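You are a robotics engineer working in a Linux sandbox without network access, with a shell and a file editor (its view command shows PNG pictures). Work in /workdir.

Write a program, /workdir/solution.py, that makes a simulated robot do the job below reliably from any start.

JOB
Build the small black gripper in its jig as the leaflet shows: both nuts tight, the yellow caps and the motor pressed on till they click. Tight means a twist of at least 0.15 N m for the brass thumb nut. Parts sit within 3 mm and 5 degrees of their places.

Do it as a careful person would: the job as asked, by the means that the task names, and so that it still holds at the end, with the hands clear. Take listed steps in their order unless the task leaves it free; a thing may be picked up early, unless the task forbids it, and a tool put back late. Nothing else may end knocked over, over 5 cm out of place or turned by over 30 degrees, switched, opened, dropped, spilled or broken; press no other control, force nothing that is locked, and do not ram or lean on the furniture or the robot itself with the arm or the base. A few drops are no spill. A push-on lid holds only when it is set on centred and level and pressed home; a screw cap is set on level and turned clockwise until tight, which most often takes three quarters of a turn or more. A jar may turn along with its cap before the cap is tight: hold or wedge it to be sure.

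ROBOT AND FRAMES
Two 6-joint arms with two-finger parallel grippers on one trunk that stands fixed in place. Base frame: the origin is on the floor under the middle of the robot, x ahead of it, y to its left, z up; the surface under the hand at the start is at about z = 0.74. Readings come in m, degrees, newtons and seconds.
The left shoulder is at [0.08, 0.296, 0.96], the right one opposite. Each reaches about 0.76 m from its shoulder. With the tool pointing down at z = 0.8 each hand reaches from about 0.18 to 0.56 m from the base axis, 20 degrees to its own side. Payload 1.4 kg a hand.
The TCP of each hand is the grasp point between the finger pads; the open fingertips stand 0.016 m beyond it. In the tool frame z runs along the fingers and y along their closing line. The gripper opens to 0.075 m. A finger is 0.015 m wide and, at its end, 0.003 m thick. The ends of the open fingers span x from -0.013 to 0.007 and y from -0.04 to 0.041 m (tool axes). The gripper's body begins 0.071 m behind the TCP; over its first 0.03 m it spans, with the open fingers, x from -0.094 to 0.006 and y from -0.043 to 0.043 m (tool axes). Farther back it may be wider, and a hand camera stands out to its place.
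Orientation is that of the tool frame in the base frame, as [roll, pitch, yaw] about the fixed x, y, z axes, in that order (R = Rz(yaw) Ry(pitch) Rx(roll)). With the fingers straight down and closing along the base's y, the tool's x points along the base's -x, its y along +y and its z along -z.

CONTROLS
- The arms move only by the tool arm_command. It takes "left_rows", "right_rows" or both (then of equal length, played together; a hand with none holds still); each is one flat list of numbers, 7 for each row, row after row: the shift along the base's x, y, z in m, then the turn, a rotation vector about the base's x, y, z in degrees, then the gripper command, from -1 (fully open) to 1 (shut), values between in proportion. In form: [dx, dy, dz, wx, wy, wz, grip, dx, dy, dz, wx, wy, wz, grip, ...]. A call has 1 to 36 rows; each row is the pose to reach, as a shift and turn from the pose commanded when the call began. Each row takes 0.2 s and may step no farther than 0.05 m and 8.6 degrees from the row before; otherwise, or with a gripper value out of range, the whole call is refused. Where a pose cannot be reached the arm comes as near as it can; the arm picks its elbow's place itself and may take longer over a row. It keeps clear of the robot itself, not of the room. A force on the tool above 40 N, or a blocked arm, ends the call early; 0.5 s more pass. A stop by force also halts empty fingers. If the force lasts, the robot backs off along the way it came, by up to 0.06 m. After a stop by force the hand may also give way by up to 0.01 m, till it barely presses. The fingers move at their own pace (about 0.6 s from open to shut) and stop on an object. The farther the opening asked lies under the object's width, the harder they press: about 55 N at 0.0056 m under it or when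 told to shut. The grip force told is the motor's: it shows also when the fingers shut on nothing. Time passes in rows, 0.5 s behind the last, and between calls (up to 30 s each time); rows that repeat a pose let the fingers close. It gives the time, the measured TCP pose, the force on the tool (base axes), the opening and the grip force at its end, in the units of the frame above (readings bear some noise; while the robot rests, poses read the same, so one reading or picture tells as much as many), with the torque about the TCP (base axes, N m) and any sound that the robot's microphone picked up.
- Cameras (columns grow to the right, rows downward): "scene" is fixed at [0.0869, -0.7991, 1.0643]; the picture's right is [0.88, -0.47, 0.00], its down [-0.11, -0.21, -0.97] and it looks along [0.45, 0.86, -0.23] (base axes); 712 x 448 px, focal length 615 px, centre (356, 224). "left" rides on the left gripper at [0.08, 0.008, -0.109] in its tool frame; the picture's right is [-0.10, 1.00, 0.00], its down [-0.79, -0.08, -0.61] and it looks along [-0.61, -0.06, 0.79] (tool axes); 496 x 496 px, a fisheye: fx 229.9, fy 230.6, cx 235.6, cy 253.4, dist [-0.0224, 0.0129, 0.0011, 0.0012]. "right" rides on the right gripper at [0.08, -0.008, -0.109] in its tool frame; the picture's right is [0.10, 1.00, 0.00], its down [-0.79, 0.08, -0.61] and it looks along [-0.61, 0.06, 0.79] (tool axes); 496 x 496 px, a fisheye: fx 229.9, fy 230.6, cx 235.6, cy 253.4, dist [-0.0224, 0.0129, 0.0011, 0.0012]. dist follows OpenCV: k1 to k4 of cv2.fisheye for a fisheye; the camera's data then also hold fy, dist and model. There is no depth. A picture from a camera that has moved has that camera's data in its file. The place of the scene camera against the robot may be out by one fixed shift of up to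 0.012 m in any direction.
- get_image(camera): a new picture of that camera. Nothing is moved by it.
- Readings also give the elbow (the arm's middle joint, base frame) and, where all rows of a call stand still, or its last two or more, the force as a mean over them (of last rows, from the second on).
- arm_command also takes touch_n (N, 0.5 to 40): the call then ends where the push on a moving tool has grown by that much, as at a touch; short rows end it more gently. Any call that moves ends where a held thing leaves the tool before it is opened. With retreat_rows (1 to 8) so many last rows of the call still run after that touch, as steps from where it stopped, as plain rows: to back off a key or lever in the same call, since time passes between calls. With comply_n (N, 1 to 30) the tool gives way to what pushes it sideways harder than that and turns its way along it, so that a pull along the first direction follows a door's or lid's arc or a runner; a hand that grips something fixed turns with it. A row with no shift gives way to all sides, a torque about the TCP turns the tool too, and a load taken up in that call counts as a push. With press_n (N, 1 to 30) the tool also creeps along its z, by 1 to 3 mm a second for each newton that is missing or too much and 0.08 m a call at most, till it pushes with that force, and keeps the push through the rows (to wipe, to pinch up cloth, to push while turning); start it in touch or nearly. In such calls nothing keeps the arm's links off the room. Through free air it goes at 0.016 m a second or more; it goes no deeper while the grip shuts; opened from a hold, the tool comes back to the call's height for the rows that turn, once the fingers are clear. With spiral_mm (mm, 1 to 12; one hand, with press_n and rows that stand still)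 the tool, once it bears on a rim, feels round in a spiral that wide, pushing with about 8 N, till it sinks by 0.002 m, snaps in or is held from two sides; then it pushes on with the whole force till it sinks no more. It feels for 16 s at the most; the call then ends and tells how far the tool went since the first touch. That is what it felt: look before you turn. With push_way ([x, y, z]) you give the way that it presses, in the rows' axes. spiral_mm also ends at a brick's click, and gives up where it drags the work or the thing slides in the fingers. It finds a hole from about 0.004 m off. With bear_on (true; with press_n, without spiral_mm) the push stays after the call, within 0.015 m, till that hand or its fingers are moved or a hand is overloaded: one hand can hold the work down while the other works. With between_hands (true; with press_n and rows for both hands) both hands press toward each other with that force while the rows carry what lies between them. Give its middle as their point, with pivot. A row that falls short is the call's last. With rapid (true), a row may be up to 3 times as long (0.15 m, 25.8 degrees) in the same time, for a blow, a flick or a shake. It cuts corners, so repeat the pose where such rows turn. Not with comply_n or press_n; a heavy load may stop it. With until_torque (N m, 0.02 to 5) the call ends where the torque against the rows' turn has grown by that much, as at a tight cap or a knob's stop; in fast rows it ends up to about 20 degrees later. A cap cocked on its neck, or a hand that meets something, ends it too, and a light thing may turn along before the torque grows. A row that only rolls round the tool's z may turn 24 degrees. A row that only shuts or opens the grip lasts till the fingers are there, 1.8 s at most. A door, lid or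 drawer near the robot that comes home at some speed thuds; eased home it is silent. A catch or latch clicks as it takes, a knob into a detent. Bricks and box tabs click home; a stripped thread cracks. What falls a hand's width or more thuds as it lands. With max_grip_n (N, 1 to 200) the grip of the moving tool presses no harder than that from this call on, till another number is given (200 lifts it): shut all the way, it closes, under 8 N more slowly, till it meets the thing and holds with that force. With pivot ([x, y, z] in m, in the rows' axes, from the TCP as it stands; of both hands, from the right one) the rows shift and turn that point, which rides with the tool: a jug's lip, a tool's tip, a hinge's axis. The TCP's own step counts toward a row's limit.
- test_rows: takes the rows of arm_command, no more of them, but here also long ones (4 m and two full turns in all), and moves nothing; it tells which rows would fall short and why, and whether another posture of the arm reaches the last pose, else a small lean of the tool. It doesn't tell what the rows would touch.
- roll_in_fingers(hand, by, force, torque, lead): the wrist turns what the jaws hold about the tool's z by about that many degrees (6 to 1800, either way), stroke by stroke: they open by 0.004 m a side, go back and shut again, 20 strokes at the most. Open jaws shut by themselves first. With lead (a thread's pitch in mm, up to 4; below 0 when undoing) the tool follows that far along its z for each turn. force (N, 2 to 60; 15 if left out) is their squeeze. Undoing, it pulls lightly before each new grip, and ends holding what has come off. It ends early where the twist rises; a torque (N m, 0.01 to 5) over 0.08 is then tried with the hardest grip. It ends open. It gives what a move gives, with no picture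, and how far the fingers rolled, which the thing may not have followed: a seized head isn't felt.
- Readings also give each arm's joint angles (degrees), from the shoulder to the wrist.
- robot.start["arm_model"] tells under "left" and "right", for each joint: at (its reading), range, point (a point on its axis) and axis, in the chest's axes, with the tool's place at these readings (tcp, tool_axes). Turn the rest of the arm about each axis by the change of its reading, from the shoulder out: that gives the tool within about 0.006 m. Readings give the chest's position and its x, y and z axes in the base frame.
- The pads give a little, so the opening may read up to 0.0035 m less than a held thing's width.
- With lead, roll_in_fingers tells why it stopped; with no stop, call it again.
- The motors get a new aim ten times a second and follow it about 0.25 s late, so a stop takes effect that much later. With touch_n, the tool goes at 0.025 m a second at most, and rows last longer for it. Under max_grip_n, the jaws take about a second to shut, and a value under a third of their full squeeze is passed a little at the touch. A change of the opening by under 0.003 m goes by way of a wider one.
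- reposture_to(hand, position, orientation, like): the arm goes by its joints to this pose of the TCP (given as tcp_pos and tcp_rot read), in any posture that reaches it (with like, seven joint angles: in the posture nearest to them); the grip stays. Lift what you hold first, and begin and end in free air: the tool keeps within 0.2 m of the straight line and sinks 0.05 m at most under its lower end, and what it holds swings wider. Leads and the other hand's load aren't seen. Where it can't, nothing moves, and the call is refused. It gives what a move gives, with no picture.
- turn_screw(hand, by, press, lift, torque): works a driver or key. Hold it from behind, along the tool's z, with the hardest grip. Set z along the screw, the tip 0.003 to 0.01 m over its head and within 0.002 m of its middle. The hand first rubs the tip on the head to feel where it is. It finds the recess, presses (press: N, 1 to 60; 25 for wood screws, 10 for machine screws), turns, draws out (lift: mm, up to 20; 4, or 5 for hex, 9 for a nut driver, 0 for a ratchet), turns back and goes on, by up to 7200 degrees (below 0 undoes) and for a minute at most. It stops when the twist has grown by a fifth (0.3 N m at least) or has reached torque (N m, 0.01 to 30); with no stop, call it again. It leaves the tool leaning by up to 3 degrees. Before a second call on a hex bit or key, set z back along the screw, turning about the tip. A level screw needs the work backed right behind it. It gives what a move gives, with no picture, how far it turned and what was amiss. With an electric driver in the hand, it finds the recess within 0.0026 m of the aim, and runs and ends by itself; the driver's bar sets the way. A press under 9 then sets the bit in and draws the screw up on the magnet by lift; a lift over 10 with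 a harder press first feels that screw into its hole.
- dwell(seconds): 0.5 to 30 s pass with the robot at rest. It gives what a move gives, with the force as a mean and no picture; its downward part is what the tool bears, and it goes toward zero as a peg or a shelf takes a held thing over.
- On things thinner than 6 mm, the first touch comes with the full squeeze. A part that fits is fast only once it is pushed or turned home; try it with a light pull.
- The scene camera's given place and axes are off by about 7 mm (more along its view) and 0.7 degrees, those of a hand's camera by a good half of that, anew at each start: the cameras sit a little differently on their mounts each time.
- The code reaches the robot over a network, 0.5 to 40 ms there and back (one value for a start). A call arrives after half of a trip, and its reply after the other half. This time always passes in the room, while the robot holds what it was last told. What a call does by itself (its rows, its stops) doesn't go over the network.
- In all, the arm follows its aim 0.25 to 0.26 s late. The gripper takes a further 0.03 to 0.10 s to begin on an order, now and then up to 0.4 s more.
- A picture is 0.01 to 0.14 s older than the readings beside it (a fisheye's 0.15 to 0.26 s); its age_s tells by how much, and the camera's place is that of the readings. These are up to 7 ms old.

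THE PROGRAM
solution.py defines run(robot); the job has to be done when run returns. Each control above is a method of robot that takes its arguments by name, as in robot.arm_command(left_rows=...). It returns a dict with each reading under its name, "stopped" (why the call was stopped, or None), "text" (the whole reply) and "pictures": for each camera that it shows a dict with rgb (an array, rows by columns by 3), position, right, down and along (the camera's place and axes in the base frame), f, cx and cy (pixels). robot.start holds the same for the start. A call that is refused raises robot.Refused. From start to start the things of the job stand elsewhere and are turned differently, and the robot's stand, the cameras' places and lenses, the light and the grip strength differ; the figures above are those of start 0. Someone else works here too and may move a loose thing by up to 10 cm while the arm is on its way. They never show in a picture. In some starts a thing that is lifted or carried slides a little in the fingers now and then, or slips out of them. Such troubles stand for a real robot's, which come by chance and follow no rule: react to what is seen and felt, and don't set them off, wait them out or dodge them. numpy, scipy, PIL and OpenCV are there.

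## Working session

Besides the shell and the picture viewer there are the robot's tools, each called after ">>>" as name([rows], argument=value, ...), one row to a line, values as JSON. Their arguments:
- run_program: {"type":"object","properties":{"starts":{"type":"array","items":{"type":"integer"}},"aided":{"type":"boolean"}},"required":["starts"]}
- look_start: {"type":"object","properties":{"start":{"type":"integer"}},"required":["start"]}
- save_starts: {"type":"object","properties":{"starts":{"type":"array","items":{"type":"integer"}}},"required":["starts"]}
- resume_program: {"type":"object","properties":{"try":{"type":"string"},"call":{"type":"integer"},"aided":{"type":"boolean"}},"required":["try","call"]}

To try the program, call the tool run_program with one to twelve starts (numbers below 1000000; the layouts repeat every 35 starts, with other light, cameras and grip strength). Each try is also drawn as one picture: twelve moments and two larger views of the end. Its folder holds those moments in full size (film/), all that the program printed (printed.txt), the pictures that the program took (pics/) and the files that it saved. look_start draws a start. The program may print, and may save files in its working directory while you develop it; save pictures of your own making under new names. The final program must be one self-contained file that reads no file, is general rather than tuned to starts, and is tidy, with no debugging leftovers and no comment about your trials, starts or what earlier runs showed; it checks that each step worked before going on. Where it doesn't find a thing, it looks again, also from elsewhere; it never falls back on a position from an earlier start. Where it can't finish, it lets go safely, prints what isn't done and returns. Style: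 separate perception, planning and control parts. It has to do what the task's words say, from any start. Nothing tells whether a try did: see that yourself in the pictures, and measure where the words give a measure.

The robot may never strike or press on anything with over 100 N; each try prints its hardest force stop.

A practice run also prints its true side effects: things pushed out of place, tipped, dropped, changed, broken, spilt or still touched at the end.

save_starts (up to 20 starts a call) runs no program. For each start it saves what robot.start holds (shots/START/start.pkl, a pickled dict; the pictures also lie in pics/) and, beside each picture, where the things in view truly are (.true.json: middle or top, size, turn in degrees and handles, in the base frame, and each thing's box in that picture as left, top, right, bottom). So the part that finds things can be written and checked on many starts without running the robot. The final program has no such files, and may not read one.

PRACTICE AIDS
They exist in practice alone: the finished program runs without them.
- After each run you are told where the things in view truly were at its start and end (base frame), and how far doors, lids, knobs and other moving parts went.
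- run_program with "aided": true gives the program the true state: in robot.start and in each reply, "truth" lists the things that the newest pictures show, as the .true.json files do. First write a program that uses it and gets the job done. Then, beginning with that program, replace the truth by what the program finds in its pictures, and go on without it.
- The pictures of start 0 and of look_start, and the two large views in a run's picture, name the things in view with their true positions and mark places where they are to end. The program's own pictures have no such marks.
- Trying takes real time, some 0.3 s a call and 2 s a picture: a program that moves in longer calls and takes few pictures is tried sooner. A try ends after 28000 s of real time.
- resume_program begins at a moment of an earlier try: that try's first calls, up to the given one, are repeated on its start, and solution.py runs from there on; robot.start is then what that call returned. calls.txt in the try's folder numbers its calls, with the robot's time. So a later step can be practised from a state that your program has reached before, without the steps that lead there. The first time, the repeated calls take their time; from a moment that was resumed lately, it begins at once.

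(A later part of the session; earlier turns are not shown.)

>>> run_program(starts=[137,223,20,21,22,23,24,25,26,27,28,29], aided=false)

```text
start 137: the program ran to its end; ended at 1973 s after 1197 calls; force stops 0; side effects: none; picture: runs/036_start137/film.png
truly, at the start (base frame, m): gripper body middle [0.533, 0.119, 0.758], turned -94.0 degrees; brass gear link middle [0.393, 0.32, 0.752], turned -16.0 degrees; idler link middle [0.717, -0.019, 0.752], turned -102.0 degrees; left gripper finger middle [0.704, 0.184, 0.753], turned 135.0 degrees; finger pad middle [0.511, 0.36, 0.748], turned 39.0 degrees; steel gear link middle [0.317, -0.409, 0.752], turned -65.0 degrees; idler link middle [0.416, -0.322, 0.752], turned 165.0 degrees; right gripper finger middle [0.638, -0.354, 0.753], turned 110.0 degrees; finger pad middle [0.501, -0.306, 0.748], turned 133.0 degrees; drive pinion middle [0.387, -0.073, 0.751], turned -56.0 degrees; gear sensor middle [0.318, -0.03, 0.744], turned 81.0 degrees; gripper cover middle [0.584, -0.234, 0.743], turned -103.0 degrees; pin cap middle [0.523, 0.403, 0.746], turned 179.0 degrees; pin cap middle [0.363, 0.061, 0.746], turned -112.0 degrees; brass thumb nut middle [0.669, -0.424, 0.748], turned 95.0 degrees; pin cap middle [0.413, -0.179, 0.746], turned 111.0 degrees
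truly, at the end (base frame, m): gripper body middle [0.517, -0.066, 0.767], turned -91.0 degrees; brass gear link middle [0.54, -0.038, 0.77], turned 50.0 degrees; idler link middle [0.568, -0.09, 0.77], turned -50.0 degrees; left gripper finger middle [0.594, -0.031, 0.779], turned -90.0 degrees; finger pad middle [0.624, -0.087, 0.782], turned -90.0 degrees; steel gear link middle [0.54, -0.094, 0.77], turned -50.0 degrees; idler link middle [0.568, -0.042, 0.77], turned 51.0 degrees; right gripper finger middle [0.594, -0.1, 0.779], turned -90.0 degrees; finger pad middle [0.624, -0.044, 0.782], turned 90.0 degrees; drive pinion middle [0.504, -0.049, 0.769], turned -55.0 degrees; gripper cover middle [0.526, -0.066, 0.77], turned -91.0 degrees; pin cap middle [0.557, -0.018, 0.781], turned 131.0 degrees; pin cap middle [0.557, -0.114, 0.781], turned -119.0 degrees; brass thumb nut middle [0.502, -0.111, 0.781], turned 36.0 degrees; pin cap middle [0.581, -0.025, 0.781], turned 163.0 degrees; pin cap middle [0.581, -0.106, 0.781], turned 158.0 degrees
right idler link: the fingers missed the part
right idler link: the fingers missed the part
right pad: the part lies otherwise than it did
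The gripper is built.

start 223: the program ran to its end; ended at 2155 s after 1267 calls; force stops 0; side effects: none; picture: runs/036_start223/film.png
truly, at the start (base frame, m): gripper body middle [0.645, 0.162, 0.757], turned -72.0 degrees; brass gear link middle [0.509, 0.299, 0.752], turned 71.0 degrees; idler link middle [0.397, 0.444, 0.752], turned -43.0 degrees; left gripper finger middle [0.543, 0.437, 0.753], turned 23.0 degrees; finger pad middle [0.332, 0.364, 0.748], turned 38.0 degrees; steel gear link middle [0.562, -0.3, 0.752], turned 33.0 degrees; idler link middle [0.486, -0.432, 0.752], turned -17.0 degrees; right gripper finger middle [0.67, -0.165, 0.753], turned -11.0 degrees; finger pad middle [0.738, -0.336, 0.748], turned -22.0 degrees; drive pinion middle [0.437, 0.116, 0.751], turned -69.0 degrees; gear sensor middle [0.373, 0.042, 0.744], turned -109.0 degrees; gripper cover middle [0.542, -0.19, 0.743], turned -90.0 degrees; pin cap middle [0.493, 0.129, 0.746], turned 170.0 degrees; pin cap middle [0.462, 0.448, 0.746], turned 47.0 degrees; brass thumb nut middle [0.347, -0.124, 0.748], turned -176.0 degrees; pin cap middle [0.321, -0.273, 0.746], turned -156.0 degrees
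truly, at the end (base frame, m): gripper body middle [0.517, -0.016, 0.767], turned -91.0 degrees; brass gear link middle [0.54, 0.012, 0.77], turned 50.0 degrees; idler link middle [0.567, -0.04, 0.77], turned -50.0 degrees; left gripper finger middle [0.594, 0.018, 0.779], turned -90.0 degrees; finger pad middle [0.624, 0.005, 0.782], turned 90.0 degrees; steel gear link middle [0.539, -0.044, 0.77], turned -50.0 degrees; idler link middle [0.568, 0.008, 0.77], turned 50.0 degrees; right gripper finger middle [0.594, -0.051, 0.779], turned -90.0 degrees; finger pad middle [0.624, -0.037, 0.782], turned 90.0 degrees; drive pinion middle [0.504, 0.001, 0.769], turned -131.0 degrees; gripper cover middle [0.526, -0.015, 0.77], turned -91.0 degrees; pin cap middle [0.557, 0.032, 0.781], turned 125.0 degrees; pin cap middle [0.581, 0.024, 0.781], turned 18.0 degrees; brass thumb nut middle [0.503, 0.031, 0.781], turned -156.0 degrees; pin cap middle [0.581, -0.056, 0.781], turned 176.0 degrees; pin cap middle [0.557, -0.064, 0.781], turned -141.0 degrees
left gear cap: the part lies otherwise than it did
right pad: the part does not go on
The gripper is built.

start 20: the program ran to its end; ended at 1910 s after 1140 calls; force stops 0; side effects: none; picture: runs/036_start20/film.png
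truly, at the start (base frame, m): gripper body middle [0.526, 0.086, 0.757], turned 8.0 degrees; brass gear link middle [0.339, 0.376, 0.752], turned -139.0 degrees; idler link middle [0.381, 0.13, 0.752], turned -104.0 degrees; left gripper finger middle [0.693, 0.291, 0.753], turned -70.0 degrees; finger pad middle [0.396, -0.061, 0.748], turned 6.0 degrees; steel gear link middle [0.359, -0.148, 0.752], turned -79.0 degrees; idler link middle [0.63, -0.4, 0.752], turned 87.0 degrees; right gripper finger middle [0.429, -0.308, 0.753], turned -51.0 degrees; finger pad middle [0.674, -0.461, 0.748], turned -153.0 degrees; drive pinion middle [0.546, 0.353, 0.751], turned 58.0 degrees; gear sensor middle [0.623, 0.184, 0.744], turned 105.0 degrees; gripper cover middle [0.569, -0.285, 0.743], turned 23.0 degrees; pin cap middle [0.386, 0.29, 0.746], turned -147.0 degrees; pin cap middle [0.644, 0.053, 0.746], turned -69.0 degrees; brass thumb nut middle [0.521, -0.453, 0.748], turned 43.0 degrees; pin cap middle [0.564, -0.473, 0.746], turned -113.0 degrees
truly, at the end (base frame, m): gripper body middle [0.517, -0.065, 0.767], turned -90.0 degrees; brass gear link middle [0.54, -0.036, 0.77], turned 51.0 degrees; idler link middle [0.568, -0.04, 0.77], turned 50.0 degrees; left gripper finger middle [0.594, -0.03, 0.779], turned -91.0 degrees; finger pad middle [0.623, -0.044, 0.782], turned -90.0 degrees; steel gear link middle [0.54, -0.093, 0.77], turned -50.0 degrees; idler link middle [0.568, -0.089, 0.77], turned -51.0 degrees; right gripper finger middle [0.595, -0.1, 0.779], turned -91.0 degrees; finger pad middle [0.625, -0.086, 0.782], turned -90.0 degrees; drive pinion middle [0.504, -0.048, 0.769], turned 13.0 degrees; gripper cover middle [0.526,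 -0.065, 0.77], turned -89.0 degrees; pin cap middle [0.581, -0.105, 0.781], turned -158.0 degrees; pin cap middle [0.558, -0.113, 0.781], turned 161.0 degrees; brass thumb nut middle [0.502, -0.019, 0.781], turned 14.0 degrees; pin cap middle [0.557, -0.016, 0.781], turned -103.0 degrees; pin cap middle [0.581, -0.024, 0.781], turned 48.0 degrees
left pad: the part lies otherwise than it did
right pad: the part lies otherwise than it did
The gripper is built.

start 21: the program ran to its end; ended at 1657 s after 1007 calls; force stops 0; side effects: none; picture: runs/036_start21/film.png
truly, at the start (base frame, m): gripper body middle [0.533, 0.269, 0.757], turned 68.0 degrees; brass gear link middle [0.301, 0.464, 0.752], turned 179.0 degrees; idler link middle [0.619, 0.38, 0.752], turned 9.0 degrees; left gripper finger middle [0.371, 0.383, 0.753], turned 79.0 degrees; finger pad middle [0.49, 0.547, 0.748], turned -74.0 degrees; steel gear link middle [0.525, -0.079, 0.752], turned 64.0 degrees; idler link middle [0.376, -0.132, 0.752], turned 102.0 degrees; right gripper finger middle [0.437, -0.241, 0.753], turned -125.0 degrees; finger pad middle [0.379, -0.328, 0.748], turned -146.0 degrees; drive pinion middle [0.488, 0.493, 0.751], turned -9.0 degrees; gear sensor middle [0.647, 0.441, 0.744], turned -117.0 degrees; gripper cover middle [0.297, 0.04, 0.743], turned -82.0 degrees; pin cap middle [0.469, 0.375, 0.746], turned -20.0 degrees; pin cap middle [0.544, 0.395, 0.746], turned 75.0 degrees; brass thumb nut middle [0.441, -0.06, 0.748], turned -135.0 degrees; brass thumb nut middle [0.222, -0.164, 0.748], turned 104.0 degrees
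truly, at the end (base frame, m): gripper body middle [0.466, 0.085, 0.767], turned -91.0 degrees; brass gear link middle [0.49, 0.113, 0.77], turned 49.0 degrees; idler link middle [0.518, 0.109, 0.77], turned 49.0 degrees; left gripper finger middle [0.545, 0.119, 0.779], turned -91.0 degrees; finger pad middle [0.574, 0.105, 0.782], turned -90.0 degrees; steel gear link middle [0.489, 0.057, 0.77], turned -50.0 degrees; idler link middle [0.517, 0.061, 0.77], turned -50.0 degrees; right gripper finger middle [0.544, 0.05, 0.779], turned -90.0 degrees; finger pad middle [0.574, 0.064, 0.782], turned 90.0 degrees; gripper cover middle [0.476, 0.085, 0.77], turned -90.0 degrees; pin cap middle [0.507, 0.133, 0.781], turned -51.0 degrees; pin cap middle [0.532, 0.125, 0.781], turned 26.0 degrees; brass thumb nut middle [0.452, 0.132, 0.781], turned 102.0 degrees; pin cap middle [0.531, 0.045, 0.781], turned -94.0 degrees; pin cap middle [0.506, 0.037, 0.781], turned -34.0 degrees; brass thumb nut middle [0.451, 0.04, 0.781], turned 108.0 degrees
The gripper is built.

start 22: the program ran to its end; ended at 3331 s after 1929 calls; force stops 0; side effects: none; picture: runs/036_start22/film.png
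truly, at the start (base frame, m): gripper body middle [0.558, 0.094, 0.757], turned 56.0 degrees; brass gear link middle [0.413, 0.35, 0.752], turned -7.0 degrees; idler link middle [0.578, 0.21, 0.752], turned -28.0 degrees; left gripper finger middle [0.304, 0.159, 0.753], turned 32.0 degrees; finger pad middle [0.386, 0.04, 0.748], turned 1.0 degrees; steel gear link middle [0.314, -0.23, 0.752], turned 73.0 degrees; idler link middle [0.298, -0.385, 0.752], turned 16.0 degrees; right gripper finger middle [0.552, -0.497, 0.753], turned 136.0 degrees; finger pad middle [0.701, -0.408, 0.748], turned -78.0 degrees; drive pinion middle [0.212, 0.343, 0.751], turned 149.0 degrees; gear sensor middle [0.637, 0.227, 0.744], turned 94.0 degrees; gripper cover middle [0.592, -0.32, 0.743], turned 122.0 degrees; pin cap middle [0.34, -0.126, 0.746], turned 44.0 degrees; pin cap middle [0.511, 0.3, 0.746], turned 75.0 degrees; brass thumb nut middle [0.452, -0.354, 0.748], turned 106.0 degrees; pin cap middle [0.355, -0.375, 0.746], turned -10.0 degrees
truly, at the end (base frame, m): gripper body middle [0.466, -0.066, 0.767], turned -90.0 degrees; brass gear link middle [0.329, -0.063, 0.752], turned 130.0 degrees; idler link middle [0.517, -0.09, 0.77], turned -49.0 degrees; left gripper finger middle [0.326, -0.005, 0.76], turned -1.0 degrees; finger pad middle [0.577, -0.058, 0.757], turned 1.0 degrees; steel gear link middle [0.49, -0.094, 0.77], turned -50.0 degrees; idler link middle [0.336, -0.033, 0.752], turned 139.0 degrees; right gripper finger middle [0.544, -0.1, 0.779], turned -90.0 degrees; finger pad middle [0.34, 0.031, 0.771], turned 0.0 degrees; drive pinion middle [0.454, -0.049, 0.769], turned -162.0 degrees; gear sensor middle [0.451, -0.084, 0.762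], turned 89.0 degrees; gripper cover middle [0.592, -0.32, 0.743], turned 122.0 degrees; pin cap middle [0.531, -0.105, 0.781], turned -8.0 degrees; pin cap middle [0.507, -0.114, 0.781], turned 103.0 degrees; brass thumb nut middle [0.452, -0.354, 0.748], turned 106.0 degrees; pin cap middle [0.32, -0.019, 0.763], turned 48.0 degrees
pinion: a move was cut short
right pad: the part is no longer where it was
right pad: the part is no longer where it was
right pad: the part is no longer where it was
right pad: the part is no longer where it was
right pad: the part is no longer where it was
right pad: the part is no longer where it was
right pad: the part is no longer where it was
right pad: there is no free way
right pad: the part is no longer where it was
right pad: there is no free way
right pad: the part is no longer where it was
right pad: the part is no longer where it was
right pad: there is no free way
left pad: the part has come out of its seat
left pad: the part has not stayed in its seat
left pad: the part is no longer where it was
Stopped, because there is no pad within reach. Not done: left pad, right pad, cover, left nut, right nut, motor.

start 23: the program ran to its end; ended at 1658 s after 996 calls; force stops 0; side effects: none; picture: runs/036_start23/film.png
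truly, at the start (base frame, m): gripper body middle [0.561, 0.166, 0.757], turned -100.0 degrees; brass gear link middle [0.386, 0.078, 0.752], turned 120.0 degrees; idler link middle [0.668, 0.149, 0.752], turned -103.0 degrees; left gripper finger middle [0.347, 0.278, 0.753], turned 79.0 degrees; finger pad middle [0.493, 0.278, 0.748], turned -54.0 degrees; steel gear link middle [0.538, -0.222, 0.752], turned 125.0 degrees; idler link middle [0.526, -0.399, 0.752], turned 73.0 degrees; right gripper finger middle [0.429, -0.213, 0.753], turned 175.0 degrees; finger pad middle [0.318, -0.384, 0.748], turned 19.0 degrees; drive pinion middle [0.493, 0.42, 0.751], turned 63.0 degrees; gear sensor middle [0.478, 0.22, 0.744], turned 78.0 degrees; gripper cover middle [0.318, -0.113, 0.743], turned 15.0 degrees; pin cap middle [0.575, 0.27, 0.746], turned 20.0 degrees; pin cap middle [0.554, 0.44, 0.746], turned 8.0 degrees; brass thumb nut middle [0.439, -0.117, 0.748], turned 126.0 degrees; pin cap middle [0.63, -0.314, 0.746], turned -17.0 degrees
truly, at the end (base frame, m): gripper body middle [0.517, -0.015, 0.767], turned -89.0 degrees; brass gear link middle [0.54, 0.013, 0.77], turned 50.0 degrees; idler link middle [0.568, -0.039, 0.77], turned -51.0 degrees; left gripper finger middle [0.594, 0.02, 0.779], turned -91.0 degrees; finger pad middle [0.624, 0.005, 0.782], turned -89.0 degrees; steel gear link middle [0.54, -0.043, 0.77], turned -49.0 degrees; idler link middle [0.568, 0.009, 0.77], turned 49.0 degrees; right gripper finger middle [0.595, -0.049, 0.779], turned -90.0 degrees; finger pad middle [0.624, -0.035, 0.782], turned 90.0 degrees; drive pinion middle [0.503, 0.002, 0.769], turned 18.0 degrees; gripper cover middle [0.526, -0.015,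 0.77], turned -90.0 degrees; pin cap middle [0.582, 0.025, 0.781], turned -13.0 degrees; pin cap middle [0.557, 0.034, 0.781], turned -23.0 degrees; brass thumb nut middle [0.502, 0.031, 0.781], turned 102.0 degrees; pin cap middle [0.581, -0.055, 0.781], turned -28.0 degrees; pin cap middle [0.557, -0.063, 0.781], turned 157.0 degrees
right finger: the part lies otherwise than it did
The gripper is built.

start 24: the program ran to its end; ended at 1686 s after 1027 calls; force stops 0; side effects: none; picture: runs/036_start24/film.png
truly, at the start (base frame, m): gripper body middle [0.278, 0.403, 0.757], turned 79.0 degrees; brass gear link middle [0.472, 0.543, 0.752], turned 91.0 degrees; idler link middle [0.417, 0.366, 0.752], turned -26.0 degrees; left gripper finger middle [0.448, 0.305, 0.753], turned 97.0 degrees; finger pad middle [0.368, 0.205, 0.748], turned 87.0 degrees; steel gear link middle [0.262, -0.254, 0.752], turned -114.0 degrees; idler link middle [0.55, -0.154, 0.752], turned 115.0 degrees; right gripper finger middle [0.627, -0.209, 0.753], turned -11.0 degrees; finger pad middle [0.327, 0.032, 0.748], turned 56.0 degrees; drive pinion middle [0.5, 0.247, 0.751], turned -51.0 degrees; gear sensor middle [0.282, 0.242, 0.744], turned -52.0 degrees; gripper cover middle [0.425, -0.133, 0.743], turned -22.0 degrees; pin cap middle [0.623, 0.281, 0.746], turned -2.0 degrees; pin cap middle [0.7, 0.293, 0.746], turned -113.0 degrees; brass thumb nut middle [0.456, -0.354, 0.748], turned 49.0 degrees; pin cap middle [0.369, -0.001, 0.746], turned 126.0 degrees
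truly, at the end (base frame, m): gripper body middle [0.467, 0.085, 0.767], turned -91.0 degrees; brass gear link middle [0.49, 0.113, 0.77], turned 49.0 degrees; idler link middle [0.518, 0.109, 0.77], turned 49.0 degrees; left gripper finger middle [0.545, 0.119, 0.779], turned -91.0 degrees; finger pad middle [0.574, 0.105, 0.782], turned 89.0 degrees; steel gear link middle [0.49, 0.057, 0.77], turned -51.0 degrees; idler link middle [0.517, 0.061, 0.77], turned -51.0 degrees; right gripper finger middle [0.544, 0.05, 0.779], turned -91.0 degrees; finger pad middle [0.574, 0.064, 0.782], turned 89.0 degrees; gripper cover middle [0.476, 0.085, 0.77], turned -90.0 degrees; pin cap middle [0.508, 0.133, 0.781], turned -54.0 degrees; pin cap middle [0.506, 0.037, 0.781], turned 175.0 degrees; brass thumb nut middle [0.453, 0.132, 0.781], turned 51.0 degrees; pin cap middle [0.532, 0.125, 0.781], turned 93.0 degrees; pin cap middle [0.53, 0.045, 0.781], turned 129.0 degrees; brass thumb nut middle [0.452, 0.04, 0.781], turned 37.0 degrees
The gripper is built.

start 25: the program ran to its end; ended at 1726 s after 1060 calls; force stops 0; side effects: none; picture: runs/036_start25/film.png
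truly, at the start (base frame, m): gripper body middle [0.296, 0.022, 0.757], turned 70.0 degrees; brass gear link middle [0.544, 0.049, 0.752], turned -137.0 degrees; idler link middle [0.642, 0.077, 0.752], turned -137.0 degrees; left gripper finger middle [0.485, 0.324, 0.753], turned 45.0 degrees; finger pad middle [0.514, 0.126, 0.748], turned -142.0 degrees; steel gear link middle [0.421, -0.332, 0.752], turned -142.0 degrees; idler link middle [0.358, -0.43, 0.752], turned 166.0 degrees; right gripper finger middle [0.598, -0.457, 0.753], turned -126.0 degrees; finger pad middle [0.502, -0.343, 0.748], turned 58.0 degrees; drive pinion middle [0.42, 0.079, 0.751], turned 162.0 degrees; gear sensor middle [0.451, -0.247, 0.744], turned 169.0 degrees; gripper cover middle [0.608, -0.274, 0.743], turned -107.0 degrees; pin cap middle [0.73, 0.165, 0.746], turned -118.0 degrees; pin cap middle [0.404, 0.244, 0.746], turned -82.0 degrees; brass thumb nut middle [0.308, -0.349, 0.748], turned -104.0 degrees; pin cap middle [0.555, -0.558, 0.746], turned 115.0 degrees
truly, at the end (base frame, m): gripper body middle [0.467, -0.115, 0.767], turned -91.0 degrees; brass gear link middle [0.49, -0.087, 0.77], turned 49.0 degrees; idler link middle [0.517, -0.14, 0.77], turned -51.0 degrees; left gripper finger middle [0.544, -0.081, 0.779], turned -91.0 degrees; finger pad middle [0.574, -0.137, 0.782], turned 90.0 degrees; steel gear link middle [0.489, -0.143, 0.77], turned -51.0 degrees; idler link middle [0.518, -0.091, 0.77], turned 49.0 degrees; right gripper finger middle [0.544, -0.15, 0.779], turned -90.0 degrees; finger pad middle [0.574, -0.095, 0.782], turned 91.0 degrees; drive pinion middle [0.454, -0.098, 0.769], turned 91.0 degrees; gripper cover middle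 [0.476, -0.115, 0.77], turned -91.0 degrees; pin cap middle [0.506, -0.164, 0.781], turned 152.0 degrees; pin cap middle [0.53, -0.156, 0.781], turned -71.0 degrees; brass thumb nut middle [0.453, -0.069, 0.781], turned 163.0 degrees; pin cap middle [0.508, -0.067, 0.781], turned 86.0 degrees; pin cap middle [0.532, -0.076, 0.781], turned 39.0 degrees
The gripper is built.

start 26: the program ran to its end; ended at 1789 s after 1083 calls; force stops 0; side effects: none; picture: runs/036_start26/film.png
truly, at the start (base frame, m): gripper body middle [0.56, 0.103, 0.757], turned -99.0 degrees; brass gear link middle [0.337, 0.415, 0.752], turned 5.0 degrees; idler link middle [0.315, 0.072, 0.752], turned 118.0 degrees; left gripper finger middle [0.298, 0.18, 0.753], turned 15.0 degrees; finger pad middle [0.518, 0.398, 0.748], turned 15.0 degrees; steel gear link middle [0.615, -0.49, 0.752], turned 36.0 degrees; idler link middle [0.572, -0.231, 0.752], turned 76.0 degrees; right gripper finger middle [0.312, -0.307, 0.753], turned -86.0 degrees; finger pad middle [0.421, -0.433, 0.748], turned -52.0 degrees; drive pinion middle [0.584, 0.395, 0.751], turned 25.0 degrees; gear sensor middle [0.737, 0.077, 0.744], turned -143.0 degrees; gripper cover middle [0.559, -0.359, 0.743], turned 76.0 degrees; pin cap middle [0.55, 0.251, 0.746], turned 30.0 degrees; pin cap middle [0.32, 0.015, 0.746], turned 19.0 degrees; brass thumb nut middle [0.369, -0.127, 0.748], turned -93.0 degrees; pin cap middle [0.684, -0.247, 0.746], turned -138.0 degrees
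truly, at the end (base frame, m): gripper body middle [0.517, -0.065, 0.767], turned -90.0 degrees; brass gear link middle [0.54, -0.037, 0.77], turned 50.0 degrees; idler link middle [0.568, -0.089, 0.77], turned -51.0 degrees; left gripper finger middle [0.595, -0.03, 0.779], turned -90.0 degrees; finger pad middle [0.624, -0.085, 0.782], turned -90.0 degrees; steel gear link middle [0.541, -0.093, 0.77], turned -50.0 degrees; idler link middle [0.568, -0.041, 0.77], turned 50.0 degrees; right gripper finger middle [0.595, -0.1, 0.779], turned -90.0 degrees; finger pad middle [0.625, -0.044, 0.782], turned -90.0 degrees; drive pinion middle [0.504, -0.049, 0.769], turned -18.0 degrees; gripper cover middle [0.527, -0.065, 0.77], turned -90.0 degrees; pin cap middle [0.557, -0.016, 0.781], turned 1.0 degrees; pin cap middle [0.581, -0.105, 0.781], turned -30.0 degrees; brass thumb nut middle [0.503, -0.019, 0.781], turned -121.0 degrees; pin cap middle [0.558, -0.113, 0.781], turned -168.0 degrees; pin cap middle [0.581, -0.025, 0.781], turned -124.0 degrees
left gear link: the part lies otherwise than it did
The gripper is built.

start 27: the program ran to its end; ended at 1671 s after 999 calls; force stops 0; side effects: none; picture: runs/036_start27/film.png
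truly, at the start (base frame, m): gripper body middle [0.366, 0.228, 0.757], turned 170.0 degrees; brass gear link middle [0.595, 0.195, 0.752], turned 119.0 degrees; idler link middle [0.357, 0.514, 0.752], turned 13.0 degrees; left gripper finger middle [0.454, 0.419, 0.753], turned 109.0 degrees; finger pad middle [0.381, 0.327, 0.748], turned -162.0 degrees; steel gear link middle [0.439, -0.175, 0.752], turned 164.0 degrees; idler link middle [0.253, -0.285, 0.752], turned 139.0 degrees; right gripper finger middle [0.454, -0.329, 0.753], turned 19.0 degrees; finger pad middle [0.28, -0.001, 0.748], turned 40.0 degrees; drive pinion middle [0.539, 0.314, 0.751], turned -45.0 degrees; gear sensor middle [0.507, 0.265, 0.744], turned -118.0 degrees; gripper cover middle [0.56, -0.143, 0.743], turned 50.0 degrees; pin cap middle [0.633, 0.433, 0.746], turned -118.0 degrees; pin cap middle [0.48, 0.513, 0.746], turned -128.0 degrees; brass thumb nut middle [0.237, -0.154, 0.748], turned 107.0 degrees; pin cap middle [0.434, -0.105, 0.746], turned -41.0 degrees
truly, at the end (base frame, m): gripper body middle [0.466, 0.035, 0.767], turned -91.0 degrees; brass gear link middle [0.49, 0.063, 0.77], turned 49.0 degrees; idler link middle [0.518, 0.059, 0.77], turned 49.0 degrees; left gripper finger middle [0.545, 0.07, 0.779], turned -90.0 degrees; finger pad middle [0.574, 0.055, 0.782], turned -89.0 degrees; steel gear link middle [0.489, 0.007, 0.77], turned -51.0 degrees; idler link middle [0.517, 0.011, 0.77], turned -50.0 degrees; right gripper finger middle [0.544, 0.0, 0.779], turned -91.0 degrees; finger pad middle [0.574, 0.013, 0.782], turned -90.0 degrees; gripper cover middle [0.476, 0.036, 0.77], turned -91.0 degrees; pin cap middle [0.506, -0.013, 0.781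], turned -147.0 degrees; pin cap middle [0.531, 0.075, 0.781], turned 161.0 degrees; brass thumb nut middle [0.451, -0.01, 0.781], turned 5.0 degrees; pin cap middle [0.507, 0.083, 0.781], turned -91.0 degrees; pin cap middle [0.53, -0.006, 0.781], turned -64.0 degrees; brass thumb nut middle [0.452, 0.082, 0.781], turned -73.0 degrees
The gripper is built.

start 28: the program ran to its end; ended at 1614 s after 994 calls; force stops 0; side effects: none; picture: runs/036_start28/film.png
truly, at the start (base frame, m): gripper body middle [0.471, 0.252, 0.757], turned -16.0 degrees; brass gear link middle [0.322, 0.093, 0.752], turned -4.0 degrees; idler link middle [0.446, 0.467, 0.752], turned 57.0 degrees; left gripper finger middle [0.732, 0.382, 0.753], turned 156.0 degrees; finger pad middle [0.333, 0.189, 0.748], turned -139.0 degrees; steel gear link middle [0.455, -0.262, 0.752], turned 81.0 degrees; idler link middle [0.568, -0.327, 0.752], turned 84.0 degrees; right gripper finger middle [0.491, -0.371, 0.753], turned -77.0 degrees; finger pad middle [0.489, -0.141, 0.748], turned -59.0 degrees; drive pinion middle [0.522, 0.423, 0.751], turned 158.0 degrees; gear sensor middle [0.276, 0.234, 0.744], turned 114.0 degrees; gripper cover middle [0.406, -0.142, 0.743], turned -73.0 degrees; pin cap middle [0.592, 0.522, 0.746], turned -85.0 degrees; pin cap middle [0.38, 0.082, 0.746], turned -172.0 degrees; brass thumb nut middle [0.376, -0.247, 0.748], turned -43.0 degrees; pin cap middle [0.299, -0.296, 0.746], turned -69.0 degrees
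truly, at the end (base frame, m): gripper body middle [0.466, 0.035, 0.767], turned -91.0 degrees; brass gear link middle [0.49, 0.063, 0.77], turned 49.0 degrees; idler link middle [0.517, 0.011, 0.77], turned -50.0 degrees; left gripper finger middle [0.545, 0.069, 0.779], turned -91.0 degrees; finger pad middle [0.574, 0.055, 0.782], turned -90.0 degrees; steel gear link middle [0.489, 0.007, 0.77], turned -51.0 degrees; idler link middle [0.518, 0.059, 0.77], turned 50.0 degrees; right gripper finger middle [0.543, 0.0, 0.779], turned -89.0 degrees; finger pad middle [0.573, 0.015, 0.782], turned -89.0 degrees; gripper cover middle [0.476, 0.035, 0.77], turned -91.0 degrees; pin cap middle [0.508, 0.083, 0.781], turned -136.0 degrees; pin cap middle [0.531, 0.075, 0.781], turned 138.0 degrees; brass thumb nut middle [0.453, 0.081, 0.781], turned -71.0 degrees; pin cap middle [0.531, -0.005, 0.781], turned 21.0 degrees; pin cap middle [0.506, -0.014, 0.781], turned 163.0 degrees; brass thumb nut middle [0.451, -0.011, 0.781], turned 7.0 degrees
The gripper is built.

start 29: the program ran to its end; ended at 1841 s after 1110 calls; force stops 0; side effects: none; picture: runs/036_start29/film.png
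truly, at the start (base frame, m): gripper body middle [0.517, 0.375, 0.757], turned 41.0 degrees; brass gear link middle [0.649, 0.248, 0.752], turned 165.0 degrees; idler link middle [0.378, 0.175, 0.752], turned 121.0 degrees; left gripper finger middle [0.385, 0.5, 0.753], turned -70.0 degrees; finger pad middle [0.631, 0.401, 0.748], turned 179.0 degrees; steel gear link middle [0.407, -0.063, 0.752], turned 174.0 degrees; idler link middle [0.401, -0.226, 0.752], turned -95.0 degrees; right gripper finger middle [0.635, -0.058, 0.753], turned 108.0 degrees; finger pad middle [0.504, -0.348, 0.748], turned 178.0 degrees; drive pinion middle [0.397, 0.073, 0.751], turned -106.0 degrees; gear sensor middle [0.541, 0.254, 0.744], turned -99.0 degrees; gripper cover middle [0.675, -0.261, 0.743], turned -109.0 degrees; pin cap middle [0.524, 0.572, 0.746], turned -62.0 degrees; pin cap middle [0.5, 0.238, 0.746], turned -144.0 degrees; brass thumb nut middle [0.505, -0.239, 0.748], turned 21.0 degrees; pin cap middle [0.374, -0.313, 0.746], turned -4.0 degrees
truly, at the end (base frame, m): gripper body middle [0.516, 0.084, 0.767], turned -90.0 degrees; brass gear link middle [0.54, 0.112, 0.77], turned 50.0 degrees; idler link middle [0.567, 0.06, 0.77], turned -50.0 degrees; left gripper finger middle [0.594, 0.119, 0.779], turned -89.0 degrees; finger pad middle [0.624, 0.063, 0.782], turned -89.0 degrees; steel gear link middle [0.54, 0.056, 0.77], turned -50.0 degrees; idler link middle [0.568, 0.108, 0.77], turned 50.0 degrees; right gripper finger middle [0.594, 0.049, 0.779], turned -90.0 degrees; finger pad middle [0.625, 0.106, 0.782], turned -89.0 degrees; gear sensor middle [0.501, 0.066, 0.762], turned -90.0 degrees; gripper cover middle [0.526, 0.084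, 0.77], turned -90.0 degrees; pin cap middle [0.557, 0.133, 0.781], turned -111.0 degrees; pin cap middle [0.581, 0.124, 0.781], turned 167.0 degrees; brass thumb nut middle [0.502, 0.038, 0.781], turned -5.0 degrees; pin cap middle [0.557, 0.036, 0.781], turned -12.0 degrees; pin cap middle [0.581, 0.044, 0.781], turned 36.0 degrees
right gear link: the part slipped out of the fingers
The gripper is built.
```

```bash
cd /workdir && ls runs/036_start22 && ls runs/036_start22/film && ls runs/036_start22/pics | wc -l && head -5 runs/036_start22/calls.txt && cat runs/036_start22/printed.txt
```

```text
calls.txt
film
film.png
pics
printed.txt
solution.py
00_0s.png
01_79s.png
02_148s.png
03_298s.png
04_571s.png
05_865s.png
06_1063s.png
07_1486s.png
08_2059s.png
09_2674s.png
10_2966s.png
11_3331s.png
968
1 2.4 s arm_command
2 3.4 s dwell
3 3.4 s get_image
4 4.4 s dwell
5 4.4 s get_image
pinion: a move was cut short
right pad: the part is no longer where it was
right pad: the part is no longer where it was
right pad: the part is no longer where it was
right pad: the part is no longer where it was
right pad: the part is no longer where it was
right pad: the part is no longer where it was
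right pad: the part is no longer where it was
right pad: there is no free way
right pad: the part is no longer where it was
right pad: there is no free way
right pad: the part is no longer where it was
right pad: the part is no longer where it was
right pad: there is no free way
left pad: the part has come out of its seat
left pad: the part has not stayed in its seat
left pad: the part is no longer where it was
Stopped, because there is no pad within reach. Not done: left pad, right pad, cover, left nut, right nut, motor.
```

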